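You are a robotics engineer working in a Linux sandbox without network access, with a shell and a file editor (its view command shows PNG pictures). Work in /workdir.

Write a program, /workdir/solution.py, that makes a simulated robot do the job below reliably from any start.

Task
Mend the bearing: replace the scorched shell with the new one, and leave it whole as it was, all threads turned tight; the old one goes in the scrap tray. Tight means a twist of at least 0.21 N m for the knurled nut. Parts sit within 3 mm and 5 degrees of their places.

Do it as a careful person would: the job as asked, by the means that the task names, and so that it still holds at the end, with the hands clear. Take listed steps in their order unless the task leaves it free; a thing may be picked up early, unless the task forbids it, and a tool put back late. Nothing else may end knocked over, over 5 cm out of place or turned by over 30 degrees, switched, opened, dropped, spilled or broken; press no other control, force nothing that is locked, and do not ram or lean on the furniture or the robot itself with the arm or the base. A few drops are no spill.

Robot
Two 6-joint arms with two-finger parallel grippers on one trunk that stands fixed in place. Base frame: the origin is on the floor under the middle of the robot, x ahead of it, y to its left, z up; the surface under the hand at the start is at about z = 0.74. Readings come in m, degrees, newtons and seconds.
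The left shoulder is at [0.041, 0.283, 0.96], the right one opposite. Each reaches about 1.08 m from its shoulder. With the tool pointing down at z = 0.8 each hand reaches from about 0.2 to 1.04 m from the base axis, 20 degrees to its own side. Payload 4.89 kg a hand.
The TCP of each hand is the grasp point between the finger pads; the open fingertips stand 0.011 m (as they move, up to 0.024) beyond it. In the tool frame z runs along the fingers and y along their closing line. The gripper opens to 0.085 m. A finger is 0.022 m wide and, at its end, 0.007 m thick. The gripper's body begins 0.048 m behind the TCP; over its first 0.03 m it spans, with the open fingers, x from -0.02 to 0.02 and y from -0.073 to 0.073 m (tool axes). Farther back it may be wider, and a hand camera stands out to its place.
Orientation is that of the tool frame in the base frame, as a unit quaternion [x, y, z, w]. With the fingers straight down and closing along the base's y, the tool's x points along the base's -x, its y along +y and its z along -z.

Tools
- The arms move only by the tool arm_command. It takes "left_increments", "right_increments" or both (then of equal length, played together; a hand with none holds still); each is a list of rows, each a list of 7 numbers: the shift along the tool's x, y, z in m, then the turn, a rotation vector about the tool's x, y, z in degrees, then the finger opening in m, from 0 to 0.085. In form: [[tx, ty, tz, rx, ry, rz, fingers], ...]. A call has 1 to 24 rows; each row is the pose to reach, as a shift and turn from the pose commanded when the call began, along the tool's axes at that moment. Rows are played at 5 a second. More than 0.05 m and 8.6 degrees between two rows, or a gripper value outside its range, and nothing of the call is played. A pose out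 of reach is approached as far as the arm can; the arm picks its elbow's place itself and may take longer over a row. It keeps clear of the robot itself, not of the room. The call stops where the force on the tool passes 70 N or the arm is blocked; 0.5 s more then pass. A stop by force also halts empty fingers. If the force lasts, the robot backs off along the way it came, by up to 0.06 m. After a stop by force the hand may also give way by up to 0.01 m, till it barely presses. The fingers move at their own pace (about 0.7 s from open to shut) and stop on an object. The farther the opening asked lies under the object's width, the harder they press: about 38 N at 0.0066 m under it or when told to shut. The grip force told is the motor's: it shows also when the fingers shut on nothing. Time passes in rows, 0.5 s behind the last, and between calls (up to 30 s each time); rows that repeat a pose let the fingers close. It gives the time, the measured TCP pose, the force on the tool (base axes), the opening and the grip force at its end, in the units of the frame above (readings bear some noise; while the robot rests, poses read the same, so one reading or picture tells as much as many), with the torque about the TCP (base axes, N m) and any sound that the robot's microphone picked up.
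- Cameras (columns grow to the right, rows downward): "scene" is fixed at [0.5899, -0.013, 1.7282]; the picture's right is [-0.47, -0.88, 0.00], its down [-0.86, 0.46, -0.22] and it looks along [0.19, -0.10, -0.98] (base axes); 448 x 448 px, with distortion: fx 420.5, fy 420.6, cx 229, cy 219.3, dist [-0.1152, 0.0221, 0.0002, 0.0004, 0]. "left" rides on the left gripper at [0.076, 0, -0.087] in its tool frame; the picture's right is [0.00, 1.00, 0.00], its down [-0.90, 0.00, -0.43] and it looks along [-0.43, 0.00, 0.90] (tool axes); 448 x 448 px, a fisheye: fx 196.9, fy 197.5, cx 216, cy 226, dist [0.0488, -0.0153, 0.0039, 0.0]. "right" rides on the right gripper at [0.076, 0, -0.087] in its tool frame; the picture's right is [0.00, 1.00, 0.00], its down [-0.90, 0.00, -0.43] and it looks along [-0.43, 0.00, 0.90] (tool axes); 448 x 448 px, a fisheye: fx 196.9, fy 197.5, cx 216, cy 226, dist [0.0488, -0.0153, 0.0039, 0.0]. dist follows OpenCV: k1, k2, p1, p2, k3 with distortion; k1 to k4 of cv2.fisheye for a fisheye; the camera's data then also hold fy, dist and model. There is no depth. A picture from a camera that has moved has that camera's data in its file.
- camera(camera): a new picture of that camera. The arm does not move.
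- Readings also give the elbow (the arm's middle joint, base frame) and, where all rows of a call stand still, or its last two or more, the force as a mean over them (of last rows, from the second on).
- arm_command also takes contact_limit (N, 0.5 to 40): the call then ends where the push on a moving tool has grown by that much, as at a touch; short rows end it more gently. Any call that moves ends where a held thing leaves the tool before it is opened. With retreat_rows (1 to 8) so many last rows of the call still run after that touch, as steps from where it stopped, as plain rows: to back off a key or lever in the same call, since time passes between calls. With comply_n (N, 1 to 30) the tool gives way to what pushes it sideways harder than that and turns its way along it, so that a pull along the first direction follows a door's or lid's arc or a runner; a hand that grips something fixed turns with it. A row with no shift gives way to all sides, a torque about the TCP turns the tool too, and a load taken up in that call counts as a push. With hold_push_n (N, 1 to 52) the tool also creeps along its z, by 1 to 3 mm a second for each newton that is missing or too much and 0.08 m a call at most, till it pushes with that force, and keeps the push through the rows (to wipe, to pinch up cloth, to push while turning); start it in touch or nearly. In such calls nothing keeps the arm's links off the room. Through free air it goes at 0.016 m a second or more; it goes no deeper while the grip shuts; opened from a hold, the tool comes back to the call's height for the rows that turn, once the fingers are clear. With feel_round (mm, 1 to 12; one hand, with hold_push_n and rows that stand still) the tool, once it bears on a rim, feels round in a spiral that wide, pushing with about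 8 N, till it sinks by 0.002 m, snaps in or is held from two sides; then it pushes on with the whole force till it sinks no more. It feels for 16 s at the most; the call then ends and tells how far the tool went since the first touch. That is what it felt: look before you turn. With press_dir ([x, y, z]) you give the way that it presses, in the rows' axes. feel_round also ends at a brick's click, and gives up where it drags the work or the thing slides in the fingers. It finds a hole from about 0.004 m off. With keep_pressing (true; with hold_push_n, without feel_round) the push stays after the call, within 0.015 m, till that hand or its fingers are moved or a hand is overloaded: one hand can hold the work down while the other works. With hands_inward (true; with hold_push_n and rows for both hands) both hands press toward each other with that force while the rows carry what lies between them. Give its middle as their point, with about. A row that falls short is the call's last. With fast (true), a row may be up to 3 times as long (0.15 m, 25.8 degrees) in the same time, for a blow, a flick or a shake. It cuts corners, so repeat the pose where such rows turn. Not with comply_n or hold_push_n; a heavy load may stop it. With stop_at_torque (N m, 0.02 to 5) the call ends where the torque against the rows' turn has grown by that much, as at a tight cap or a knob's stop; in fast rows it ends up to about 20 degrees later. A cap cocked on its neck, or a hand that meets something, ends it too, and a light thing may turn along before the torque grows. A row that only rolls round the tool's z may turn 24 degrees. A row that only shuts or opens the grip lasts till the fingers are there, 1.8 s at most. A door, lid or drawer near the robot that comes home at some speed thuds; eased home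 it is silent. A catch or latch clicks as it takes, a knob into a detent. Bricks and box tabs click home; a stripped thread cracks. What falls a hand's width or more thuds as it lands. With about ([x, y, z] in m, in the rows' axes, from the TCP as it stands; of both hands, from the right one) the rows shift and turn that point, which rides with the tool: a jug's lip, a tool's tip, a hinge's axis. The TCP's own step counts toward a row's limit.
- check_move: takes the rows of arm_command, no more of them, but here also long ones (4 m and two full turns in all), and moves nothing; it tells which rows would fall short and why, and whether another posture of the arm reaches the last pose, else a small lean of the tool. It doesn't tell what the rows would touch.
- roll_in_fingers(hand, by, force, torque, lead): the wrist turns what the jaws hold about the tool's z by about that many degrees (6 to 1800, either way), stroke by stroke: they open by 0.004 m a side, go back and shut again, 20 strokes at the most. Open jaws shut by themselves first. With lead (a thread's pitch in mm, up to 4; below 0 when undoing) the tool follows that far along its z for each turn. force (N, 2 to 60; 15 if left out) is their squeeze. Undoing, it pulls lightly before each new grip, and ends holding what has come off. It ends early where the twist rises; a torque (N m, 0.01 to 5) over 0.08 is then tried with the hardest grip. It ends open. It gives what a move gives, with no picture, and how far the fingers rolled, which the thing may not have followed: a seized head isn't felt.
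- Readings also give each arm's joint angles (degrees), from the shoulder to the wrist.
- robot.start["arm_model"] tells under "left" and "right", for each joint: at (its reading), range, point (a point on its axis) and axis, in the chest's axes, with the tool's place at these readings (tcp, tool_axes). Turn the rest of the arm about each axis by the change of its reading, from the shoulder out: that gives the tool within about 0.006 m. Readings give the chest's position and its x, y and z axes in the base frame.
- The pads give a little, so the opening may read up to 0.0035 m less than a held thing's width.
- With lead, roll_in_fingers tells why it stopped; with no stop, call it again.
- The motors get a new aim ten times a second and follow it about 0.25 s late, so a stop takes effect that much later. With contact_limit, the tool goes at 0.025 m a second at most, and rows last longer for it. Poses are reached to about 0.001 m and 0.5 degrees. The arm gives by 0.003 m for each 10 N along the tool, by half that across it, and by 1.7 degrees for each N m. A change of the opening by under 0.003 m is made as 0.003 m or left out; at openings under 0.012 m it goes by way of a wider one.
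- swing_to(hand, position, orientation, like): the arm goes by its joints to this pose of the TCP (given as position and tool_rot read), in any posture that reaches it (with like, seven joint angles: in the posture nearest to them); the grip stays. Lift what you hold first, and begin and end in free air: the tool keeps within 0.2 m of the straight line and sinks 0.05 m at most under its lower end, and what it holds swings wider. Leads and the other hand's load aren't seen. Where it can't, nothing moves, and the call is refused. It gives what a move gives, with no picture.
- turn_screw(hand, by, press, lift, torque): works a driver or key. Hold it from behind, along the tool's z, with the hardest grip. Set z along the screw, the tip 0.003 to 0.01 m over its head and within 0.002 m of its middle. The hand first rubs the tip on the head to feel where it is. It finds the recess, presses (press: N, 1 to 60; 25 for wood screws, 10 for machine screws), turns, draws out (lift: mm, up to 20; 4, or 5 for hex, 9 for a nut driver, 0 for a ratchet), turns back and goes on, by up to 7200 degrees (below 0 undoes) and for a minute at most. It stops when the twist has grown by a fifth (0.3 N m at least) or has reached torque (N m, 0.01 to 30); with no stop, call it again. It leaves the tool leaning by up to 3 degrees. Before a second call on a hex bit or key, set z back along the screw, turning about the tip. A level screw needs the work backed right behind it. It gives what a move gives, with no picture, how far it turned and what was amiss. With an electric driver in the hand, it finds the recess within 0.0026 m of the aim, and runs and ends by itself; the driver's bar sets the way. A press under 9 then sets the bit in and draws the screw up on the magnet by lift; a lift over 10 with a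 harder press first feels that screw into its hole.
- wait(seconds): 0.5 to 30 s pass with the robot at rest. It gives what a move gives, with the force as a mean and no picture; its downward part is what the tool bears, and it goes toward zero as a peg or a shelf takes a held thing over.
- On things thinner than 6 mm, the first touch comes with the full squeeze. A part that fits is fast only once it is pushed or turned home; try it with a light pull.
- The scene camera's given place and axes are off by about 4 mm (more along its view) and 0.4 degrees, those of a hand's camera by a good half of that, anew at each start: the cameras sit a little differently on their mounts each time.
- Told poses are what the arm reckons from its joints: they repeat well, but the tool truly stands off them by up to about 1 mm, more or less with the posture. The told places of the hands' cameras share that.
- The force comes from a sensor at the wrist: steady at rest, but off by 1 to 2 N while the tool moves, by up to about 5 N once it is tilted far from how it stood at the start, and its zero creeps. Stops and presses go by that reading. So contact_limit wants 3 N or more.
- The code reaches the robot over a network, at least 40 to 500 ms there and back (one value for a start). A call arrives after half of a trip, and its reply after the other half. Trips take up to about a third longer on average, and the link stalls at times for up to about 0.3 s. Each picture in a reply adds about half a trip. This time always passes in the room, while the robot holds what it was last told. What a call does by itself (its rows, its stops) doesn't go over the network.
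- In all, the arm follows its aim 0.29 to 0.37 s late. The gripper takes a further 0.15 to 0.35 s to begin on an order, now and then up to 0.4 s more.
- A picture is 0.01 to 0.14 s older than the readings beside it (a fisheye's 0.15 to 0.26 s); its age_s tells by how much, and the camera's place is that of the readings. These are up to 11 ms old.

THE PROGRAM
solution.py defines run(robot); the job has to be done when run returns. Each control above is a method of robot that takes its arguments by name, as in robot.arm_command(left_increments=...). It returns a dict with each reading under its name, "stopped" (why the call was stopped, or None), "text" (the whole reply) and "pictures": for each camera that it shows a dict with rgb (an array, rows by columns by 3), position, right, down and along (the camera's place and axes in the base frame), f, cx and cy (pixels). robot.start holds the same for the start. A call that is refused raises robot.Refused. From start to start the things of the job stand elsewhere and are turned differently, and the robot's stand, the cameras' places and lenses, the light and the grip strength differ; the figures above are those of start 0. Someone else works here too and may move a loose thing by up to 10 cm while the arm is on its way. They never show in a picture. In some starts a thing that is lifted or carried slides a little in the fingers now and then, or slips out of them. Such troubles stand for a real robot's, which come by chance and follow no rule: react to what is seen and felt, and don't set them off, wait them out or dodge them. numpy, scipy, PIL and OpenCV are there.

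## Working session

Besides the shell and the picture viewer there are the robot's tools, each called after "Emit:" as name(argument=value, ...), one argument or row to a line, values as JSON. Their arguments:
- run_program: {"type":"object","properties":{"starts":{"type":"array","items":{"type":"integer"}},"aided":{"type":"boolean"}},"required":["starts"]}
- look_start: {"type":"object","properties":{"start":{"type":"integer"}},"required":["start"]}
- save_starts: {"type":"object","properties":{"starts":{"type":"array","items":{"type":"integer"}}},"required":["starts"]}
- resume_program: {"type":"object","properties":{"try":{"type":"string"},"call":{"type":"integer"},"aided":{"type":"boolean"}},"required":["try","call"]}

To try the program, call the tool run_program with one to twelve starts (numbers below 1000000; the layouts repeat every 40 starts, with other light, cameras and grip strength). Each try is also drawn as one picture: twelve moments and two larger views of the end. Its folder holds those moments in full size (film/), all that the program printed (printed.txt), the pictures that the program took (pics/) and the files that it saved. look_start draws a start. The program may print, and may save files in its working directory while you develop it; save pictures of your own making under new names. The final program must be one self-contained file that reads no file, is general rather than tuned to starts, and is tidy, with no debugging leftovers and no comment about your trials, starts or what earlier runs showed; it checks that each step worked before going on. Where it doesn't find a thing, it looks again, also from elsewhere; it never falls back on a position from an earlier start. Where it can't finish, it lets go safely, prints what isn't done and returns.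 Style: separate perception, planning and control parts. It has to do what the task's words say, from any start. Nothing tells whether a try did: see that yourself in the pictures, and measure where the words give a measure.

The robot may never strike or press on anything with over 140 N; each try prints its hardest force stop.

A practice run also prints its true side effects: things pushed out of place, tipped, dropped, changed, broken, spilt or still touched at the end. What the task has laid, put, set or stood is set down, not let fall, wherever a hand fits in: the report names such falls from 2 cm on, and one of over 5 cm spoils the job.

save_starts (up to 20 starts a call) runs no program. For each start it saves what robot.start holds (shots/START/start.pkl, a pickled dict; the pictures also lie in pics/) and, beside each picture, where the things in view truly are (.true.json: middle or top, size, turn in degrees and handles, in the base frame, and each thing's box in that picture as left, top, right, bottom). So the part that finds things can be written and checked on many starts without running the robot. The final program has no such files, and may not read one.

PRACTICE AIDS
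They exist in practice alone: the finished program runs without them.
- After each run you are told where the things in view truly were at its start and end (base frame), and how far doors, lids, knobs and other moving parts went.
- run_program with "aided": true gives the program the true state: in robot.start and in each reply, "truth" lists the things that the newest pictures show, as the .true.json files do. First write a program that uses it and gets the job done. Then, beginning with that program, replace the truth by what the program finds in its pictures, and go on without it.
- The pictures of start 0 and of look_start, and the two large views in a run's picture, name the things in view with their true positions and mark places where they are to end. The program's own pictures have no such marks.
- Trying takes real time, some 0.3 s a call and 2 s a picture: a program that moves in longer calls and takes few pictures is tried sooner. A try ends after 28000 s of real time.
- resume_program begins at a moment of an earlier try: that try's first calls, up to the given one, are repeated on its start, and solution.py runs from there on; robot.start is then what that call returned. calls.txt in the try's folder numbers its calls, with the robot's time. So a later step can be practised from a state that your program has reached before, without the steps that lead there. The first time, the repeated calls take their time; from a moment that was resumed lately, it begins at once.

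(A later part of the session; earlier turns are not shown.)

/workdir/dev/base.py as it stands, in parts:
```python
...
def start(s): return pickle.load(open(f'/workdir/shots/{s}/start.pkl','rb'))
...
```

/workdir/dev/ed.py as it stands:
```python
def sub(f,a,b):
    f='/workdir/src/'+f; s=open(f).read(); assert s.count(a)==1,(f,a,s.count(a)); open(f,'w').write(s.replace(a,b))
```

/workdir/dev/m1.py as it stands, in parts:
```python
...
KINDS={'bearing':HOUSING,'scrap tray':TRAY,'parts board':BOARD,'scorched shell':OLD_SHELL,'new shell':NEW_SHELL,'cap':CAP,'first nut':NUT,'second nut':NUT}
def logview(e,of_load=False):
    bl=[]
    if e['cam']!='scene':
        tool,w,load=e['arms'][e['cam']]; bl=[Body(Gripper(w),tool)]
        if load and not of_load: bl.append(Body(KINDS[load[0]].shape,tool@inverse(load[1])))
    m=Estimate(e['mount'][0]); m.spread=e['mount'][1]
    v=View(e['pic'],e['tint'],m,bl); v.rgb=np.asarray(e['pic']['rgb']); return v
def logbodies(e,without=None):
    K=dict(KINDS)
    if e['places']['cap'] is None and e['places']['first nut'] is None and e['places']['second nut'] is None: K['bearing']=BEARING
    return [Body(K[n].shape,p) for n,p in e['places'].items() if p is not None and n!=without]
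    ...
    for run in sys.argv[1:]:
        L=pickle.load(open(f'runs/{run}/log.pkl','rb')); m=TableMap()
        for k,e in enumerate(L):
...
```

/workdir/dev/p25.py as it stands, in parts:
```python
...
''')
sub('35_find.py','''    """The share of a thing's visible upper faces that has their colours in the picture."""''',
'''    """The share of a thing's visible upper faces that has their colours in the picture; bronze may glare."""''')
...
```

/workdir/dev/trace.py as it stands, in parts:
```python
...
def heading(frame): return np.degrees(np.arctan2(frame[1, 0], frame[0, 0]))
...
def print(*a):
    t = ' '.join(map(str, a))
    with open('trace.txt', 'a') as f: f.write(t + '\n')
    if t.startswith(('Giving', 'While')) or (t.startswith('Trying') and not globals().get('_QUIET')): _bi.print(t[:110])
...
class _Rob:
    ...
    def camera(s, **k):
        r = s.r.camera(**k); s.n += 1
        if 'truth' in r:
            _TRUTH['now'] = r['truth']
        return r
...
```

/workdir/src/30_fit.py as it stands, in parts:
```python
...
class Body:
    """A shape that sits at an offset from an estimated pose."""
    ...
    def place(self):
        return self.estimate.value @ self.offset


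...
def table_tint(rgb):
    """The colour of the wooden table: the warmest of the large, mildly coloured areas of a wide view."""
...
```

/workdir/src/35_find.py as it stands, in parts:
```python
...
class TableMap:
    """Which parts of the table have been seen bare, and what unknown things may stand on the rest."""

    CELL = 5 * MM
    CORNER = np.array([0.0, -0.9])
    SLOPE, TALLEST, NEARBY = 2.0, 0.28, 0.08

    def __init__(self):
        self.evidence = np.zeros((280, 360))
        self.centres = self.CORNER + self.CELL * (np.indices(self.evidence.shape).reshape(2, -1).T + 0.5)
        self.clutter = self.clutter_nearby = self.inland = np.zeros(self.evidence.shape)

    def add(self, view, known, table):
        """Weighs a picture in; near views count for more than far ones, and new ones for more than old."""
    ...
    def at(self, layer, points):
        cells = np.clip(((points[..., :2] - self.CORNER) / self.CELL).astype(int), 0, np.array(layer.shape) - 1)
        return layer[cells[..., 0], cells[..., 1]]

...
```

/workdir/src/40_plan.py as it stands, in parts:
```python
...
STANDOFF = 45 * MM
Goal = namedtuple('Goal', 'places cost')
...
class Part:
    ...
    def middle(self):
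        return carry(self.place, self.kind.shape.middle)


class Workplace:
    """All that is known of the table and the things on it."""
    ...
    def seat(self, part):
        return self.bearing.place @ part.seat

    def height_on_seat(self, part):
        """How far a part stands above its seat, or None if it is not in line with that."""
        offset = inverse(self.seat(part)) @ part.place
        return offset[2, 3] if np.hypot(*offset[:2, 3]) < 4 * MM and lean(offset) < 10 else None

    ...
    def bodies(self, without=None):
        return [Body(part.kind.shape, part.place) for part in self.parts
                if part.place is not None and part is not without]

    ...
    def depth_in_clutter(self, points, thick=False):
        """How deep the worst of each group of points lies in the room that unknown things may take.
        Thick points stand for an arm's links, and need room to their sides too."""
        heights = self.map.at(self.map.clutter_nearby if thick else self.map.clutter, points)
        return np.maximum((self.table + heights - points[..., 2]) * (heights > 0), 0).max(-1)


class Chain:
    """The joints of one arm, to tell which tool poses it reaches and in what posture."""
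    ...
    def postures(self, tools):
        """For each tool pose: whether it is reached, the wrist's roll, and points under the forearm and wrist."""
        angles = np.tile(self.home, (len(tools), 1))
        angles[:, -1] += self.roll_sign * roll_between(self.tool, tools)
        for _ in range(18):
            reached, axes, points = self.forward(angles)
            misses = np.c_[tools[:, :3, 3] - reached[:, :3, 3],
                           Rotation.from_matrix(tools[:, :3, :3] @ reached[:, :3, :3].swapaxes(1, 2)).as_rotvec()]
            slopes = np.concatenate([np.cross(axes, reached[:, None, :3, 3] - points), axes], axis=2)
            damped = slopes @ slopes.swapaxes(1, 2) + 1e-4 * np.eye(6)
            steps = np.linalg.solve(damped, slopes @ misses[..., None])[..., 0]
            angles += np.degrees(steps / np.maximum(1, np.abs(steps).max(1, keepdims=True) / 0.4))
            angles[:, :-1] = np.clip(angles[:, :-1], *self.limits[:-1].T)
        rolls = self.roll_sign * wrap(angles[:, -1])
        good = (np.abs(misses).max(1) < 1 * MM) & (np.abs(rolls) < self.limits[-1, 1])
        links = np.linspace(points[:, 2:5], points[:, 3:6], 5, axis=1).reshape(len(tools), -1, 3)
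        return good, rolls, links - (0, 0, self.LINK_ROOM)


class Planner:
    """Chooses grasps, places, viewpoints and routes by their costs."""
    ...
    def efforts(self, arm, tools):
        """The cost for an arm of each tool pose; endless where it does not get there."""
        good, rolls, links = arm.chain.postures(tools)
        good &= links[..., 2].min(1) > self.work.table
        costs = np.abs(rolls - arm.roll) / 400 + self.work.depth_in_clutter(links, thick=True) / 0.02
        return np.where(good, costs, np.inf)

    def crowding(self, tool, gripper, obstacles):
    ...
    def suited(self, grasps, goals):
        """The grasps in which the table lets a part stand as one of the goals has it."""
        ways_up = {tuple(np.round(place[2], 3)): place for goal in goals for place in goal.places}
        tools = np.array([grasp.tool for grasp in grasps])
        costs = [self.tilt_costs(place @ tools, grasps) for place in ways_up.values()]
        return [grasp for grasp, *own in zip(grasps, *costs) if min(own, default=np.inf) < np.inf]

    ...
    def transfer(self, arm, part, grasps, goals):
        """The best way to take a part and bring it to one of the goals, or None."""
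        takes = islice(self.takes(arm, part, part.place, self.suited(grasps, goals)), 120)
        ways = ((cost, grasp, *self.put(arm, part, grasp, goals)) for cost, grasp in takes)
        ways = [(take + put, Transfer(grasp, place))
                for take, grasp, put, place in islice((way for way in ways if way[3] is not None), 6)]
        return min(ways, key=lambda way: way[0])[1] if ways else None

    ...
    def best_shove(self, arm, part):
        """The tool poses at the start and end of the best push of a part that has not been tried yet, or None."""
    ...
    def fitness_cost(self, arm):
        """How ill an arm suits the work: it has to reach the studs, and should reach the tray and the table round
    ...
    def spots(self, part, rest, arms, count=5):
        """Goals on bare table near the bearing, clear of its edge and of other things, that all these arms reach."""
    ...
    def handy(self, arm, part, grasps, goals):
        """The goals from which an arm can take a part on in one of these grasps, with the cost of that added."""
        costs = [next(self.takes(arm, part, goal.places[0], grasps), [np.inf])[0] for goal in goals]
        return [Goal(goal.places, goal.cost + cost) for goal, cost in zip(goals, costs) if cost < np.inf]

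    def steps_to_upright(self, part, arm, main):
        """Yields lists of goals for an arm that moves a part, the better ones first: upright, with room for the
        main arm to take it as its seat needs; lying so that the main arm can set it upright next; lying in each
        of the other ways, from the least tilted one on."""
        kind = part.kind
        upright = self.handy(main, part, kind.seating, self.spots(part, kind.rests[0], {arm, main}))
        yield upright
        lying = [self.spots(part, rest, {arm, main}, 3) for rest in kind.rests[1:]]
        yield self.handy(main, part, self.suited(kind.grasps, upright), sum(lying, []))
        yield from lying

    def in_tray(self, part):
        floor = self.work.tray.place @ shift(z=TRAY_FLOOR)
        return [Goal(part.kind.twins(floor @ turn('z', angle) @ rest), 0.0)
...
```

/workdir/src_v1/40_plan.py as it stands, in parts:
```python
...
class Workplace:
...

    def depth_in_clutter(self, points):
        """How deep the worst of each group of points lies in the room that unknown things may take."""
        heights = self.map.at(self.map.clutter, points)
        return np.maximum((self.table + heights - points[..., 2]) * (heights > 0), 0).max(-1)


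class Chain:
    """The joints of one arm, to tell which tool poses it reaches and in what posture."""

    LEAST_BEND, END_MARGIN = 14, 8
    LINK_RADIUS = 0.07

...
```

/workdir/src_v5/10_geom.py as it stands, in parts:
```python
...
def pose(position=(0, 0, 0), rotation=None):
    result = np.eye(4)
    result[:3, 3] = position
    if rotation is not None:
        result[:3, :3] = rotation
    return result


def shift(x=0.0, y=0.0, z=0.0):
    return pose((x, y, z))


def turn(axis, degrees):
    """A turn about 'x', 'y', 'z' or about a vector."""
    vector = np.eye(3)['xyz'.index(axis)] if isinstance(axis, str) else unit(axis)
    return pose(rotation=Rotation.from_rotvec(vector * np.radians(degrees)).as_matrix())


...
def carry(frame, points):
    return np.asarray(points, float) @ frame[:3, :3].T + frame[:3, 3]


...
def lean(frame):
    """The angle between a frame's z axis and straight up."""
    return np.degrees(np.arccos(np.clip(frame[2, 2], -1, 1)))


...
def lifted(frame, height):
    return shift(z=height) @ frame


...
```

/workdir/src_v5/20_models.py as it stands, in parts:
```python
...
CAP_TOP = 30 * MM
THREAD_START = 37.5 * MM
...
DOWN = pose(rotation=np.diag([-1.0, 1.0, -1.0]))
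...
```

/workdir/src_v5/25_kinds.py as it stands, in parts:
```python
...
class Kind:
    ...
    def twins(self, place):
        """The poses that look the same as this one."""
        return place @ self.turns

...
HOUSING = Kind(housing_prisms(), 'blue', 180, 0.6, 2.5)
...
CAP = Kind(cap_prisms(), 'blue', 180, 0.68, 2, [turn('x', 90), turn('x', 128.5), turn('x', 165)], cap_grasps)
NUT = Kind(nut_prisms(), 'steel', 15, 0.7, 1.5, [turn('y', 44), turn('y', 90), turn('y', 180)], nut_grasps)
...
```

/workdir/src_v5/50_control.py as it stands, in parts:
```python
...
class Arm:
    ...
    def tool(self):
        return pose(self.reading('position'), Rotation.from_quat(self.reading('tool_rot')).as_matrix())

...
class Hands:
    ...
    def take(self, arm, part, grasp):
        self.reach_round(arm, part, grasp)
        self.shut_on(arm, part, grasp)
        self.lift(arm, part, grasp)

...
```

```bash
cd /workdir; cat > dev/l1.py <<'E'
exec(open('dev/m1.py').read().split("if __name__")[0])
st=start(1002); ch={h:Chain(st,h) for h in ('left','right')}
print(ch['left'].points.round(3)); print(ch['left'].axes.round(2)); print(ch['left'].tool[:3,3])
def tent(c,yaw):
    P=[(u,s*0.0965*(1-v),0.74+0.265*v) for u in np.linspace(-.21,.21,85) for v in np.linspace(0,1,50) for s in (1,-1)]
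    return carry(shift(*c)@turn('z',yaw),P)
def joints(h,tool):
    c=ch[h]; keep={}
    old=c.forward
    def fw(a):
        r=old(a); keep['r']=r; return r
    c.forward=fw; g=c.postures(tool[None]); c.forward=old
    return g[0][0],keep['r'][2][0],keep['r'][1][0]
L=pickle.load(open('runs/031_start1002/log.pkl','rb'))
T=tent((0.617,0.235),14)
def show(name,h,tool):
    g,p,a=joints(h,tool); print(name,g); print(p[2:].round(3))
    line=np.linspace(p[2:5],p[3:6],9,axis=1)
    print((KDTree(T).query(line)[0]*1000).round(0))
# tilted poses
def tl(p,head,tilt_axis,ang): return pose(p)@turn(tilt_axis,ang)@turn('z',head)@DOWN
show('173','left',tl((.707,-.127,.796),179.4,'y',-45))
show('187','left',tl((.745,-.0905,.772),-90,'x',-45))
show('193','left',tl((.687,.099,.797),0,'y',45))
show('195','left',tl((.719,.106,.849),0,'y',44))
show('vert l','left',tl((.745,-.127,.765),0,'y',0))
show('vert r','right',tl((.745,-.127,.765),0,'y',0))
show('vert r','right',tl((.61,.01,.81),0,'y',0))
show('207 r','right',tl((.658,.099,.797),180,'y',-45))
E
python3 dev/l1.py
```

```text
[[0.06  0.42  0.96 ]
 [0.029 0.285 0.96 ]
 [0.093 0.405 1.383]
 [0.463 0.321 1.287]
 [0.435 0.197 1.287]
 [0.532 0.175 1.187]]
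[[ 0.    0.   -1.  ]
 [ 0.22  0.98  0.  ]
 [ 0.22  0.98  0.  ]
 [-0.22 -0.98  0.  ]
 [ 0.98 -0.22 -0.  ]
 [ 0.   -0.    1.  ]]
[0.5324 0.1752 1.0448]
173 True
[[ 0.338  0.191  1.186]
 [ 0.553  0.021  0.905]
 [ 0.474 -0.078  0.905]
 [ 0.607 -0.127  0.896]]
[[196. 154. 118.  95.  93. 106. 119. 133. 146.]
 [146. 155. 164. 173. 183. 192. 201. 210. 219.]
 [219. 228. 237. 246. 255. 264. 273. 282. 291.]]
187 True
[[0.408 0.311 1.178]
 [0.688 0.229 0.916]
 [0.653 0.108 0.916]
 [0.745 0.01  0.872]]
[[213. 176. 139. 102.  66.  34.   6.  15.  10.]
 [ 10.   4.  17.  30.  42.  55.  68.  81.  94.]
 [ 94. 106. 118. 130. 141. 153. 165. 177. 189.]]
193 True
[[0.443 0.325 1.118]
 [0.817 0.239 1.038]
 [0.788 0.115 1.038]
 [0.787 0.099 0.897]]
[[172. 149. 127. 105.  84.  66.  53.  49.  55.]
 [ 55.  67.  80.  93. 106. 120. 133. 146. 160.]
 [160. 155. 151. 147. 143. 139. 134. 130. 126.]]
195 False
[[0.46  0.327 1.071]
 [0.843 0.245 1.08 ]
 [0.816 0.121 1.08 ]
 [0.814 0.107 0.939]]
[[144. 126. 109.  94.  82.  74.  73.  77.  88.]
 [ 88.  95. 104. 115. 126. 138. 150. 163. 175.]
 [175. 170. 166. 161. 157. 152. 148. 143. 139.]]
vert l True
[[ 0.397  0.219  1.124]
 [ 0.721  0.033  1.007]
 [ 0.658 -0.077  1.007]
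 [ 0.745 -0.127  0.907]]
[[125. 104.  94.  96. 110. 132. 158. 183. 209.]
 [209. 219. 230. 241. 252. 263. 273. 284. 295.]
 [295. 299. 303. 306. 310. 314. 318. 322. 326.]]
vert r True
[[ 0.369 -0.343  1.241]
 [ 0.676 -0.273  1.007]
 [ 0.647 -0.149  1.007]
 [ 0.745 -0.127  0.907]]
[[579. 558. 540. 526. 514. 505. 496. 486. 477.]
 [477. 462. 447. 432. 418. 403. 388. 373. 358.]
 [358. 354. 350. 346. 342. 338. 334. 330. 326.]]
vert r True
[[ 0.299 -0.291  1.287]
 [ 0.578 -0.149  1.052]
 [ 0.521 -0.035  1.052]
 [ 0.61   0.01   0.952]]
[[564. 528. 495. 464. 437. 413. 394. 375. 357.]
 [357. 342. 328. 313. 299. 284. 270. 255. 241.]
 [241. 234. 227. 220. 213. 206. 199. 192. 185.]]
207 r True
[[ 0.319 -0.201  1.216]
 [ 0.506 -0.049  0.907]
 [ 0.426  0.049  0.907]
 [ 0.558  0.099  0.897]]
[[449. 411. 375. 342. 311. 280. 252. 226. 200.]
 [200. 187. 173. 160. 146. 133. 120. 107.  95.]
 [ 95.  90.  88.  85.  83.  81.  78.  76.  74.]]
```

```bash
cd /workdir; sed -n '168,178p;192,197p' runs/031_start1002/calls.txt | cut -c1-260; cp solution.py /tmp/sol_trace.py; cat > solution.py <<'E'
import numpy as np
def run(robot):
    for k,v in robot.start.items():
        if k not in ('pictures','arm_model','text','truth'): print(k,v)
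    print(robot.start['text'][:900])
    for c in ('scene','left','right'): robot.camera(camera=c)
E
```

```text
168 359.8 s camera
169 374.8 s arm_command
170 377.9 s arm_command
171 381.1 s arm_command
172 383.2 s arm_command
173 386.1 s arm_command
174 388.3 s arm_command
175 391.5 s arm_command
176 394.7 s arm_command
177 397.9 s arm_command
178 398.9 s wait
192 444.4 s arm_command
193 448.5 s arm_command
194 449.8 s arm_command
195 452.4 s arm_command
196 453.6 s arm_command
197 456.6 s arm_command
```

Emit:
resume_program(
  try="031_start1002",
  call=173,
)

```text
start 1002: the program ran to its end; ended at 386 s after 3 calls; force stops 0; side effects: none; picture: runs/032_start1002/film.png
truly, at the start (base frame, m): new shell middle [0.565, -0.052, 0.754], turned -92.0 degrees; bearing cap middle [0.61, 0.01, 0.808], turned 0.0 degrees; knurled nut middle [0.568, 0.01, 0.824], turned 0.0 degrees; knurled nut middle [0.652, 0.01, 0.824], turned 0.0 degrees; scorched shell middle [0.61, 0.01, 0.8], turned 0.0 degrees; scrap tray top [0.425, -0.02, 0.744], turned 0.0 degrees; leaflet middle [0.617, 0.235, 0.873], turned 14.0 degrees; scrap tray middle [0.425, -0.02, 0.756], turned 0.0 degrees; parts board middle [0.775, -0.03, 0.747], turned 0.0 degrees
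truly, at the end (base frame, m): new shell middle [0.745, -0.125, 0.754], turned 0.0 degrees; bearing cap middle [0.565, -0.126, 0.762], turned 0.0 degrees; knurled nut middle [0.67, -0.095, 0.748], turned 135.0 degrees; knurled nut middle [0.746, 0.084, 0.748], turned 135.0 degrees; scorched shell middle [0.426, -0.021, 0.758], turned 0.0 degrees; scrap tray top [0.425, -0.02, 0.744], turned 0.0 degrees; parts board middle [0.775, -0.03, 0.747], turned 0.0 degrees; scrap tray middle [0.425, -0.02, 0.756], turned 0.0 degrees; leaflet middle [0.617, 0.235, 0.873], turned 14.0 degrees
stopped stopped in row 8 (left hand): the arm was blocked (forearm on something outside); the commanded pose is now the measured one
time 386.1
left_position [0.7075, -0.1272, 0.796]
left_tool_rot [0.922, -0.005, 0.386, 0.003]
left_wrist_force [-0.6, 1.3, -0.2]
left_moment [-0.1, -0.15, -0.13]
left_width 0.0583
left_grip_force 0.0
left_joint angles [38.2, 58.0, 0.0, 78.1, 175.1, 115.6, -151.6]
left_elbow [0.3388, 0.191, 1.1849]
right_position [0.5502, -0.379, 1.1001]
right_tool_rot [0.001, 1.0, -0.001, -0.002]
right_wrist_force [-0.1, 0.1, -0.7]
right_moment [-0.01, -0.01, 0.01]
right_width 0.0853
right_grip_force 0.0
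right_joint angles [-10.9, -2.1, 0.0, 98.2, 96.0, 90.2, -10.9]
right_elbow [0.0461, -0.4099, 1.385]
left joints allow a turn about the tool's z of [20.0, -320.0]
the left forearm leant on something, up to 67 N 
chest position [-0.0, -0.0, 0.9599]
chest axes [[1.0, 0.0, 0.0], [0.0, 1.0, 0.0], [0.0, 0.0, 1.0]]
hardest press of base, trunk or arm so far 64 N
stops so far 1
stopped in row 8 (left hand) the arm was blocked (forearm on something outside); the commanded pose is now the measured one
time: 386.1
left_position: [0.7075, -0.1272, 0.796]
left_tool_rot: [0.922, -0.005, 0.386, 0.003]
left_wrist_force: [-0.6, 1.3, -0.2]
left_moment: [-0.1, -0.15, -0.13]
left_width: 0.0583
left_grip_force: 0.0
left_joint angles: [38.2, 58.0, 0.0, 78.1, 175.1, 115.6, -151.6]
left_elbow: [0.3388, 0.191, 1.1849]
right_position: [0.5502, -0.379, 1.1001]
right_tool_rot: [0.001, 1.0, -0.001, -0.002]
right_wrist_force: [-0.1, 0.1, -0.7]
right_moment: [-0.01, -0.01, 0.01]
right_width: 0.0853
right_grip_force: 0.0
right_joint angles: [-10.9, -2.1, 0.0, 98.2, 96.0, 90.2, -10.9]
right_elbow: [0.0461, -0.4099, 1.385]
left joints allow a turn about the tool's z of: [20.0, -320.0]
the left forearm leant on something, up to 67 N
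chest position: [-0.0, -0.0, 0.9599]
chest axes: [[1.0, 0.0, 0.0], [0.0, 1.0, 0.0], [0.0, 0.0, 1.0]]
hardest press of base, trunk or arm so far: 64 N
stops so far: 1
stopped in ro
```

```bash
cd /workdir; ls runs/032_start1002/pics runs/032_start1002/film; python3 - <<'E'
import cv2,glob,numpy as np
f=sorted(glob.glob('runs/032_start1002/pics/*.png'))[-3:]; print(f)
ims=[cv2.resize(cv2.imread(x),None,fx=1.4,fy=1.4) for x in f]
cv2.imwrite('view/a.png',np.hstack(ims))
E
```

```text
runs/032_start1002/film:
00_0s.png
01_21s.png
02_44s.png
03_70s.png
04_93s.png
05_121s.png
06_144s.png
07_182s.png
08_219s.png
09_278s.png
10_328s.png
11_386s.png

runs/032_start1002/pics:
212_scene.json
212_scene.png
213_left.json
213_left.png
214_right.json
214_right.png
['runs/032_start1002/pics/212_scene.png', 'runs/032_start1002/pics/213_left.png', 'runs/032_start1002/pics/214_right.png']
```

View /workdir/view/a.png

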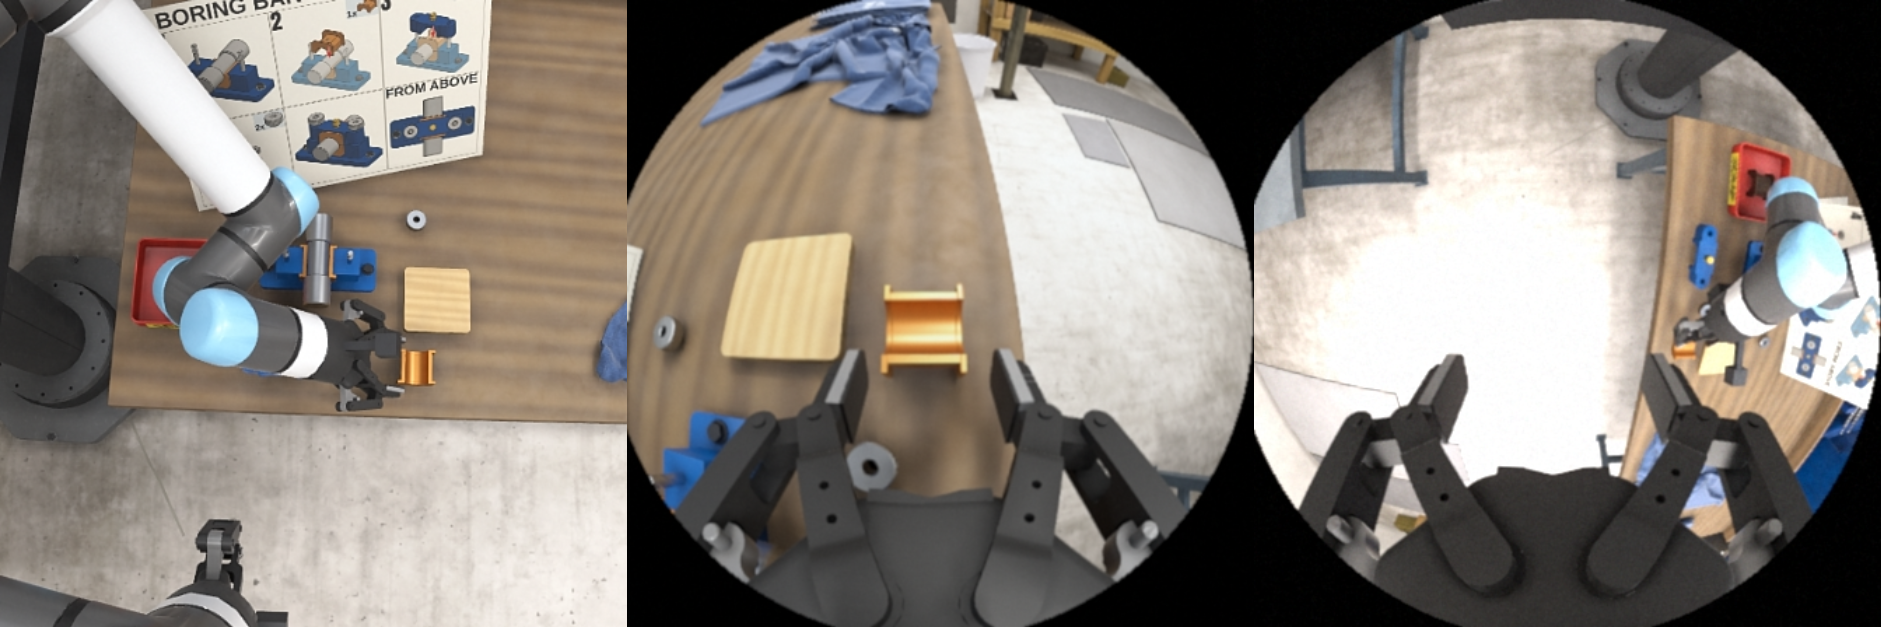

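```bash
cd /workdir; cp -r src src_v6; cat dev/ed.py; grep -n "depth_in_clutter\|LINK_ROOM\|postures\|efforts" src/*.py dev/trace.py dev/drop.py | cut -c1-170; ls runs | wc -l; ls runs/*/log.pkl | wc -l; ls runs/*/log.pkl | sed 's/.*start//;s/\/.*//' | awk '{print $1%40}' | sort -n | uniq | tr '\n' ' '
```

```text
def sub(f,a,b):
    f='/workdir/src/'+f; s=open(f).read(); assert s.count(a)==1,(f,a,s.count(a)); open(f,'w').write(s.replace(a,b))
src/40_plan.py:71:    def depth_in_clutter(self, points, thick=False):
src/40_plan.py:82:    LINK_ROOM = 0.09
src/40_plan.py:108:    def postures(self, tools):
src/40_plan.py:124:        return good, rolls, links - (0, 0, self.LINK_ROOM)
src/40_plan.py:135:    def efforts(self, arm, tools):
src/40_plan.py:137:        good, rolls, links = arm.chain.postures(tools)
src/40_plan.py:139:        costs = np.abs(rolls - arm.roll) / 400 + self.work.depth_in_clutter(links, thick=True) / 0.02
src/40_plan.py:147:        return 3 * max(0.0, 1 - room / (12 * MM)) + self.work.depth_in_clutter(carry(tool, gripper.corners)) / 0.03
src/40_plan.py:170:            totals = costs[batch] + self.efforts(arm, lifted(tools[batch], STANDOFF))
src/40_plan.py:236:        return self.efforts(arm, tools).reshape(-1, 2).min(1)
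src/40_plan.py:303:        costs = self.efforts(arm, tools) + self.work.depth_in_clutter(corners) / 0.03
src/50_control.py:105:            wanted = self.chain.postures(target[None])[1][0] - self.roll
src/60_job.py:118:        rolls = arm.chain.postures(tools)[1]
src/60_job.py:338:            if lean(tool @ DOWN) > 25 or self.planner.efforts(arm, lifted(tool, entry)[None])[0] == np.inf:
97
84
0 1 2 3 4 5 6 7 8 9 10 11 12 13 14 15 16 17 18 19 20 21 22 23 24 25 26 27 28 29 30 31 32 33 34 35 36 37 38 39 
```

```bash
cd /workdir; cat > /tmp/e1.py <<'E'
exec(open('/workdir/dev/ed.py').read())
sub('40_plan.py','''    def depth_in_clutter(self, points, thick=False):
        """How deep the worst of each group of points lies in the room that unknown things may take.
        Thick points stand for an arm's links, and need room to their sides too."""
        heights = self.map.at(self.map.clutter_nearby if thick else self.map.clutter, points)
        return np.maximum((self.table + heights - points[..., 2]) * (heights > 0), 0).max(-1)
''','''    def depth_in_clutter(self, points):
        """How deep the worst of each group of points lies in the room that unknown things may take."""
        heights = self.map.at(self.map.clutter, points)
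        return np.maximum((self.table + heights - points[..., 2]) * (heights > 0), 0).max(-1)

    def link_room(self, links):
        """For each posture, how far an arm's links stay from the table, the known things and the clutter."""
        corners = np.vstack([np.zeros((0, 3))] + [carry(body.place, body.shape.hull) for body in self.bodies()])
        over_clutter = links[..., 2] - self.table - self.map.at(self.map.clutter_nearby, links)
        return (np.minimum(over_clutter, KDTree(corners).query(links)[0]) - Chain.LINK_RADII).min(-1)
''')
sub('40_plan.py','''    LINK_ROOM = 0.09
''','''    LINK_POINTS = 7
    LINK_RADII = np.tile([0.09, 0.07, 0.06], LINK_POINTS)
''')
sub('40_plan.py','''and points under the forearm and wrist."""''','''and points along the forearm and wrist."""''')
sub('40_plan.py','''        links = np.linspace(points[:, 2:5], points[:, 3:6], 5, axis=1).reshape(len(tools), -1, 3)
        return good, rolls, links - (0, 0, self.LINK_ROOM)
''','''        links = np.linspace(points[:, 2:5], points[:, 3:6], self.LINK_POINTS, axis=1)
        return good, rolls, links.reshape(len(tools), -1, 3)
''')
sub('40_plan.py','''        good &= links[..., 2].min(1) > self.work.table
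        costs = np.abs(rolls - arm.roll) / 400 + self.work.depth_in_clutter(links, thick=True) / 0.02
        return np.where(good, costs, np.inf)
''','''        costs = np.abs(rolls - arm.roll) / 400 + np.maximum(-self.work.link_room(links), 0) / 0.02
        return np.where(good, costs, np.inf)

    def working_efforts(self, arm, tools):
        """The cost of each tool pose to work in: the arm has to get over it, and down to it with its links clear."""
        good, rolls, links = arm.chain.postures(lifted(tools, STANDOFF))
        good &= self.work.link_room(links - (0, 0, STANDOFF)) > 0
        return np.where(good, np.abs(rolls - arm.roll) / 400, np.inf)
''')
sub('40_plan.py','self.efforts(arm, lifted(tools[batch], STANDOFF))','self.working_efforts(arm, tools[batch])')
sub('35_find.py','2.0, 0.28, 0.08','2.75, 0.27, 0.08')
E
python3 /tmp/e1.py; cat > dev/l2.py <<'E'
# link room of the main arm at the poses that the job needs, in logged maps
exec(open('dev/m1.py').read().split("if __name__")[0])
for run in sys.argv[1:]:
    L=pickle.load(open(f'{run}/log.pkl','rb')); s=int(run.split('start')[1]); st=start(s%40)
    if len(L)<12 or 'tint' not in L[0]: continue
    hand=L[3]['cam']
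    if hand=='scene': continue
    w=Workplace(); ch=Chain(st,hand); out={}
    try:
      for k,e in enumerate(L[:16]):
        e['tint']=table_tint(st['pictures'][e['cam']]['rgb']) if False else e['tint']
        w.map.add(logview(e),logbodies(e if k else L[1]),e['table'])
        if k in (5,9,15):
            e=L[6] if k==5 else e
            w.table=e['table']; w.bearing.kind=HOUSING
            for p in w.parts: p.place=e['places'][p.name]
            P={'stud':[(*w.seat(n)[:2,3],0.834) for n in w.nuts],'shell':[(*w.bearing.place[:2,3],0.827)]}
            if w.tray.place is not None: P['tray']=[(*w.tray.middle[:2],0.785)]
            if w.new_shell.place is not None: P['new']=[(*w.new_shell.middle[:2],w.new_shell.place[2,3]+0.041)]
            for n,ps in P.items():
                t=np.array([pose(p)@DOWN for p in ps]); g,_,l=ch.postures(lifted(t,STANDOFF))
                out.setdefault(n,[]).append('%.0f%s'%(1000*w.link_room(l-(0,0,STANDOFF)).min(),'' if g.all() else '!'))
    except Exception as x: out['err']=[repr(x)[:50]]
    print(run[5:],s%40,hand,' '.join('%s %s'%(n,'/'.join(v)) for n,v in out.items()),flush=True)
E
R=$(ls runs/*/log.pkl | sed 's/\/log.pkl//' | awk -F/ '$2>="010"'); (python3 dev/l2.py $(echo "$R" | awk 'NR%2') > /tmp/o1 &  python3 dev/l2.py $(echo "$R" | awk 'NR%2==0') > /tmp/o2; wait); sort -k2 -n /tmp/o1 /tmp/o2
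```

```text
010_start0 0 left stud 90/90/89 shell 89/89/78 tray 115/101/101 new -203!/-203!/78
010_start1 1 left stud 90/90/90 shell 89/89/89 tray 114/101/101 new -127!/-127!/89
023_start1 1 left stud 62/62/90 shell 58/58/89 tray 105/94/97 new -127!/-127!/97
031_start81 1 left stud 90/90/89 shell 89/89/78 tray 114/97/97 new -117!/-117!/78
010_start2 2 left stud -24/-24/-18 shell -31/-31/-7 tray -64/0/-27 new -38/-19/-7
011_start2 2 right stud 89/89/89 shell 89/89/78 tray 115/96/96 new 52/52/78
023_start2 2 right stud 67/89/89 shell 59/88/88 tray 115/96/96 new 25/52/89
031_start1002 2 right stud 90/90/90 shell 89/89/89 tray 115/97/97 new 53/53/126
031_start1082 2 right stud 90/90/89 shell 89/89/78 tray 115/97/97 new 56/56/78
011_start3 3 left stud 89/89/89 shell 88/88/88 tray 114/96/96 new 54/54/89
012_start4 4 left stud 40/89/89 shell 43/89/89 tray 29/97/97 new 79/97/89
012_start5 5 left stud 33/58/90 shell 30/53/89 tray 108/115/97 new 52!/31!
031_start85 5 left stud 84/89/89 shell 78/89/89 tray 84/96/96 new 62!/67!/89
011_start6 6 left stud 20/90/90 shell 18/89/89 tray 78/97/97 new -6/53/73
011_start7 7 left stud 69/90/90 shell 61/89/89 tray 115/97/97 new -83!/-83!/89
011_start8 8 left stud 90/90/90 shell 89/89/78 tray 115/97/97 new 90/90/78
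012_start9 9 left stud 90/90/90 shell 89/89/89 tray 114/114/97 new 97/97/37!
012_start10 10 left stud 90/62/90 shell 89/55/89 tray 115/115/97 new -208!/-208!/97
012_start11 11 left stud 32/32/32 shell 29/29/29 tray 108/108/108 new 42!/42!/42!
031_start1051 11 left stud 90/90/90 shell 89/89/89 tray 114/97/97 new 52!/52!/89
011_start12 12 left stud 90/90/90 shell 89/89/89 tray 115/97/97 new 64/64/89
012_start13 13 left stud 60/83/67 shell 58/78/59 tray 93/102/114 new 25/61/33
012_start14 14 left stud 52/89/89 shell 56/88/88 tray 76/95/95 new 56/59/89
012_start16 16 left stud 31/31/90 shell 43/43/89 tray 52/52/97 new 97/97/97
012_start17 17 left stud 37/37/37 shell 33/33/33 tray 97/97/97 new 45/45/45
012_start18 18 left stud 61/31/90 shell 72/21/89 tray 105/111/115 new -118!/-118!/-118!
012_start19 19 left stud 33/33/33 shell 30/30/30 tray 111/111/111 new -208!/-208!/-208!
031_start1019 19 left stud 90/90/90 shell 90/90/79 tray 114/97/97 new -211!/-211!/78
013_start60 20 left stud 90/90/90 shell 89/89/78 tray 115/97/97 new -211!/-211!/78
014_start20 20 left stud 63/73/89 shell 59/75/88 tray 94/77/96 new -249!/-249!/-249!
011_start21 21 left stud 88/88/88 shell 88/88/77 tray 114/95/95 new 97/97/78
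023_start21 21 left stud 70/61/89 shell 77/57/88 tray 103/92/95 new 68/97/97
013_start62 22 left stud 90/90/90 shell 90/90/79 tray 114/98/98 new 54/54/78
014_start22 22 left stud 63/63/90 shell 59/59/90 tray 105/93/115 new 28/57/57
013_start63 23 left stud 90/90/89 shell 89/89/78 tray 115/97/97 new 67/67/78
014_start23 23 left stud 62/53/53 shell 58/47/47 tray 93/89/89 new 47/26/26
011_start24 24 left stud 90/90/90 shell 89/89/89 tray 115/97/97 new 44!/44!/89
023_start24 24 left stud 78/90/90 shell 79/89/89 tray 86/98/97 new 44!/44!
011_start25 25 left stud 90/90/90 shell 89/89/89 tray 114/97/97 new 97/97/71
023_start25 25 left stud 84/64/90 shell 79/60/90 tray 104/93/97 new 82/97/97
031_start1065 25 left stud 90/90/90 shell 89/89/89 tray 114/97/97 new 97/97/89
013_start66 26 left stud 90/90/90 shell 89/89/89 tray 114/96/90 new -72!/-72!/89
014_start26 26 left stud 83/83/55 shell 78/78/42 tray 100/100/89 new -69!/-69!/-69!
015_start26 26 left stud 89/89 shell 89/89 tray 97/97 new 89/89
016_start26 26 left stud 89/89/89 shell 89/89/89 tray 97/97/97 new 89/89/89
017_start26 26 left stud 89/89 shell 89/89 tray 97/97 new 89/89
018_start26 26 left stud 89/89/89 shell 89/89/89 tray 97/97/97 new 89/89/89
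020_start26 26 left stud 89/89 shell 89/89 tray 97/97 new 89/89
013_start67 27 left stud 90/88/88 shell 89/88/88 tray 114/96/96 new 77/75/89
014_start27 27 left stud 64/62/89 shell 60/61/89 tray 101/86/114 new 36/64/64
023_start27 27 left stud 62/63/90 shell 58/65/89 tray 101/82/114 new 36/64/64
011_start28 28 right stud 89/89/89 shell 89/89/78 tray 113/96/96 new 68/68/78
013_start69 29 left stud 89/89/89 shell 78/89/89 tray 83/97/97 new 97/97/89
014_start29 29 left stud 62/60/89 shell 58/52/89 tray 108/114/97 new 97/82
011_start30 30 left stud 91/91/90 shell 90/90/79 tray 114/98/98 new -226!/-226!/78
013_start71 31 left stud 89/89/89 shell 89/89/78 tray 114/97/97 new 66/66/78
014_start31 31 left stud 70/62/90 shell 64/58/89 tray 104/93/97 new 51/63/63
019_start31 31 left stud 84/84 shell 78/78 tray 97/97 new 78/78
013_start72 32 left stud 90/90/90 shell 89/89/89 tray 115/97/97 new 73/73/89
014_start32 32 left stud 63/90/90 shell 63/89/89 tray 97/110/97 new 59/71/71
013_start73 33 left stud 89/89/89 shell 88/88/88 tray 114/96/96 new -80!/-80!/89
023_start33 33 left stud 62/51/51 shell 58/52/52 tray 101/58/58 new -89!/-89!/-89!
013_start74 34 left stud 61/89/89 shell 58/89/89 tray 83/97/96 new 97/97/89
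023_start34 34 left stud 67/62/89 shell 68/60/89 tray 102/86/97 new 88/97/97
013_start75 35 left stud 90/90/89 shell 89/89/78 tray 115/97/97 new -104!/-104!/78
023_start35 35 left stud 66/66/66 shell 66/66/66 tray 100/100/100 new -67!/-67!/-67!
013_start76 36 left stud 90/90/89 shell 89/89/78 tray 115/97/97 new -23!/-23!/78
023_start36 36 left stud 59/69/75 shell 53/61/68 tray 110/115/97 new -66!/-66!/70!
014_start37 37 left stud 62/65/89 shell 58/61/89 tray 105/114/97 new 60/22/77
011_start38 38 left stud 90/90/90 shell 89/89/89 tray 115/97/97 new -74!/-74!
014_start39 39 left stud 77/77/77 shell 68/68/68 tray 112/112/112 new 75/75/75
```

```bash
cd /workdir; grep -n -A8 "^def exposure_fault" src/30_fit.py; cat > dev/f1.py <<'E'
# fitness of both arms from the scene picture alone and from logged views
exec(open('dev/m1.py').read().split("if __name__")[0])
class C: pass
for run in sys.argv[1:]:
    L=pickle.load(open(f'{run}/log.pkl','rb')); s=int(run.split('start')[1]); st=start(s%40)
    w=Workplace(); pl=Planner(w); arms=[]
    for h in ('left','right'):
        a=C(); a.hand=h; a.chain=Chain(st,h); a.roll=0; a.camera=C(); a.camera.tint=table_tint(start(0)['pictures']['left']['rgb']); arms.append(a)
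    e=L[1]
    for p in w.parts: p.place=e['places'][p.name]
    w.map.add(logview(L[0]),logbodies(L[1]),0.74)
    print(run,s%40,L[3]['cam'],['%.1f'%pl.fitness_cost(a) for a in arms])
E
python3 dev/f1.py runs/031_start* runs/013_start* runs/011_start28 runs/011_start2 runs/011_start3
```

```text
64:def exposure_fault(tint):
65-    """A cost that grows as a camera shows the table far too bright or too dark."""
66-    return 40 * max(0.0, abs(tint[2] - USUAL_BRIGHTNESS) - 0.48)
67-
68-
69-def colour_masks(image, tint):
70-    """The pixels that have each of the colours which tell the things apart."""
71-    redness, yellowness, brightness = np.moveaxis(log_colours(image, tint), 2, 0)
72-    plain = (np.abs(redness) < 0.04) & (np.abs(yellowness) < 0.04) & (np.abs(brightness) < 0.5)
runs/031_start1002 2 right ['6.7', '0.8']
runs/031_start1019 19 left ['2.1', '22.1']
runs/031_start1025 25 scene ['inf', 'inf']
runs/031_start1051 11 left ['2.1', '22.1']
runs/031_start1065 25 left ['1.5', 'inf']
runs/031_start1082 2 right ['6.7', '0.9']
runs/031_start81 1 left ['2.1', '22.1']
runs/031_start85 5 left ['2.1', '22.2']
runs/013_start60 20 left ['2.1', '22.1']
runs/013_start62 22 left ['2.1', '22.1']
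runs/013_start63 23 left ['2.1', '22.1']
runs/013_start66 26 left ['2.1', '22.1']
runs/013_start67 27 left ['1.4', 'inf']
runs/013_start69 29 left ['1.5', '22.1']
runs/013_start71 31 left ['2.1', '21.5']
runs/013_start72 32 left ['2.1', '22.1']
runs/013_start73 33 left ['2.1', '22.1']
runs/013_start74 34 left ['2.1', '21.5']
runs/013_start75 35 left ['2.1', '21.5']
runs/013_start76 36 left ['1.5', '22.2']
runs/011_start28 28 right ['0.5', '0.4']
runs/011_start2 2 right ['8.0', '1.0']
runs/011_start3 3 left ['1.4', 'inf']
```

```bash
cd /workdir; grep -h "fitness" runs/031_start85/trace.txt runs/031_start1051/trace.txt runs/031_start1019/trace.txt runs/031_start1065/trace.txt| head -20; ls runs/011_start7/pics | head -5; cat > /tmp/e2.py <<'E'
exec(open('/workdir/dev/ed.py').read())
sub('40_plan.py','np.maximum(-self.work.link_room(links), 0) / 0.02','np.maximum(-self.work.link_room(links), 0) / 0.01')
sub('40_plan.py','''        """Yields lists of goals for an arm that moves a part, the better ones first: upright, with room for the
        main arm to take it as its seat needs; lying so that the main arm can set it upright next; lying in each
        of the other ways, from the least tilted one on."""
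        kind = part.kind
        upright = self.handy(main, part, kind.seating, self.spots(part, kind.rests[0], {arm, main}))
        yield upright
        lying = [self.spots(part, rest, {arm, main}, 3) for rest in kind.rests[1:]]
        yield self.handy(main, part, self.suited(kind.grasps, upright), sum(lying, []))
        yield from lying
''','''        """Yields lists of goals for an arm that moves a part, the better ones first: upright, with room for the
        main arm to take it as its seat needs; lying so that the main arm can set it upright in one more move,
        or in two; lying in each of the other ways, from the least tilted one on."""
        kind = part.kind
        goals = self.handy(main, part, kind.seating, self.spots(part, kind.rests[0], {arm, main}))
        yield goals
        lying = [self.spots(part, rest, {arm, main}, 3) for rest in kind.rests[1:]]
        for _ in range(2):
            goals = self.handy(main, part, self.suited(kind.grasps, goals), sum(lying, []))
            yield goals
        yield from lying
''')
E
python3 /tmp/e2.py; cat > dev/t3.py <<'E'
# replays the planning of every logged fetch (first sighting of a loose part), with the present planner
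exec(open('dev/m1.py').read().split("if __name__")[0])
class C: pass
def f(T): return '[%.0f %.0f] h%.0f l%.0f'%(*(T[:2,3]*1000),heading(T),lean(T))
def room(w,a,t): return 1000*w.link_room(a.chain.postures(t[None])[2])[0]
def plan(w,pl,arms,part):
    seats=[part.seat] if part.kind is CAP else part.kind.twins(part.seat if part.kind is not NUT else lifted(part.seat,THREAD_START-CAP_TOP))
    out=''; keep=part.place; t0=time.time()
    for step in range(5):
        t=pl.transfer(arms[0],part,part.kind.seating,[Goal(w.bearing.place@np.array(seats),0.0)])
        if t: out+=' | seat r%.0f'%room(w,arms[0],part.place@t.grasp.tool); break
        for n,(a,goals) in enumerate(x for ch in zip(*(pl.steps_to_upright(part,a,arms[0]) for a in arms)) for x in zip(arms,ch)):
            t=pl.transfer(a,part,part.kind.grasps,goals)
            if t: break
        if not t: out+=' | NONE shove %s'%[bool(pl.best_shove(a,part)) for a in arms]; break
        out+=' | %s T%d t%.0f r%.0f -> t%.0f r%.0f %s'%(a.hand[0],n//2,lean(part.place@t.grasp.tool@DOWN),room(w,a,part.place@t.grasp.tool),lean(t.place@t.grasp.tool@DOWN),room(w,a,t.place@t.grasp.tool),f(t.place))
        part.place=t.place
    else: out+=' LOOP'
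    part.place=keep
    return out+' %.0fs'%(time.time()-t0)
def setup(run):
    L=pickle.load(open(f'{run}/log.pkl','rb')); s=int(run.split('start')[1]); st=start(s%40)
    tints={c:table_tint(cv2.imread(glob.glob(f'{run}/pics/000_{c}.png')[0])[...,::-1].copy()) if glob.glob(f'{run}/pics/000_{c}.png') else None for c in ('scene','left','right')}
    for e in L:
        if tints[e['cam']] is not None: e['tint']=tints[e['cam']]
    w=Workplace(); pl=Planner(w); arms=[]
    for h in ('left','right'):
        a=C(); a.hand=h; a.chain=Chain(st,h); a.roll=0; arms.append(a)
    if s%40 in (2,28): arms.reverse()
    return L,w,pl,arms
if __name__=='__main__' and sys.argv[0].endswith('t3.py'):
  for run in sys.argv[1:]:
    L,w,pl,arms=setup(run)
    if len(L)<12 or L[0]['cam']!='scene': continue
    for k,e in enumerate(L):
        last=e.get('found') and (k+1==len(L) or L[k+1].get('nth',1)==1)
        v=logview(e); b=logbodies(e if k else L[1],e.get('part'))
        if e.get('found') and e['part']!='bearing': b=b+[Body(KINDS[e['part']].shape,e['found'][0][0])]
        w.map.add(v,b,e['table'])
        if last and e['part'] in ('new shell','cap','first nut','second nut'):
            w.table=e['table']; w.bearing.kind=HOUSING
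            for p in w.parts: p.place=e['places'][p.name]
            part=next(p for p in w.parts if p.name==e['part']); part.place=e['found'][0][0]
            if w.bearing.place is None or w.height_on_seat(part) is not None or e['places']['cap'] is None and e['part']!='cap': continue
            if part.name!='new shell' and lean(part.place)<5: continue
            print(run[5:],k,part.name,f(part.place),plan(w,pl,arms,part),flush=True)
E
python3 dev/t3.py runs/031_start1002 runs/031_start81
```

```text
  fitness left 11.4 (camera 9.1) (0.0s)
  fitness right 22.3 (camera 0.0) (0.0s)
  fitness left 11.4 (camera 9.1) (0.0s)
  fitness right 22.2 (camera 0.0) (0.0s)
  fitness left 2.3 (camera 0.0) (0.0s)
  fitness right 23.7 (camera 1.5) (0.0s)
  fitness left 2.7 (camera 0.0) (0.0s)
  fitness right 23.7 (camera 1.5) (0.0s)
  fitness left 2.3 (camera 0.0) (0.0s)
  fitness right 22.2 (camera 0.0) (0.0s)
  fitness left 2.3 (camera 0.0) (0.0s)
  fitness right 22.2 (camera 0.0) (0.0s)
  fitness left 1.6 (camera 0.0) (0.0s)
  fitness right inf (camera 0.0) (0.0s)
  fitness left 1.6 (camera 0.0) (0.0s)
  fitness right inf (camera 0.0) (0.0s)
000_left.json
000_left.png
000_right.json
000_right.png
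000_scene.json
031_start1002 9 new shell [565 -53] h89 l0  | r T0 t15 r71 -> t15 r109 [895 -111] h0 l0 | seat r98 6s
031_start1002 11 new shell [567 -82] h1 l180  | r T2 t0 r71 -> t0 r124 [895 -111] h0 l180 | r T1 t45 r30 -> t45 r79 [745 -140] h90 l90 | r T0 t45 r43 -> t45 r17 [895 -111] h0 l0 | seat r98 57s
031_start1002 13 new shell [745 -126] h-0 l180  | r T2 t0 r83 -> t0 r107 [880 -96] h60 l180 | r T1 t45 r60 -> t45 r79 [745 -140] h90 l90 | r T0 t45 r43 -> t45 r49 [880 -96] h60 l0 | seat r98 51s
031_start1002 15 new shell [745 -126] h-0 l180  | r T2 t0 r83 -> t0 r107 [880 -96] h60 l180 | r T1 t45 r60 -> t45 r79 [745 -140] h90 l90 | r T0 t45 r43 -> t45 r49 [880 -96] h60 l0 | seat r98 50s
031_start1002 17 new shell [683 98] h91 l90  | r T1 t0 r84 -> t0 r109 [745 159] h180 l90 | r T0 t45 r38 -> t45 r66 [745 -126] h0 l0 | seat r98 13s
031_start1002 18 new shell [745 -127] h-0 l0  | seat r98 0s
031_start81 9 new shell [894 -103] h31 l0  | l T0 t15 r38 -> t15 r109 [661 -9] h90 l0 | seat r90 6s
031_start81 10 new shell [663 -8] h90 l0  | seat r88 0s
```

```bash
cd /workdir; R=$(ls runs/*/log.pkl | sed 's/\/log.pkl//' | awk -F/ '$2>="011"' | grep -v "01[5-9]_\|02[0-2]_\|031_start1002"); export OMP_NUM_THREADS=1 OPENBLAS_NUM_THREADS=1; (python3 dev/t3.py $(echo "$R" | awk 'NR%2') > /tmp/o1 2>&1 &  python3 dev/t3.py $(echo "$R" | awk 'NR%2==0') > /tmp/o2 2>&1; wait); cat /tmp/o1 /tmp/o2 | sort | grep -v "l0  | seat r[0-9]* [0-9]*s$" | cut -c1-230
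```

```text
Still running in the background as job /tmp/bash_jobs.1000/acf9ce9cee86 (pid 10574).
```

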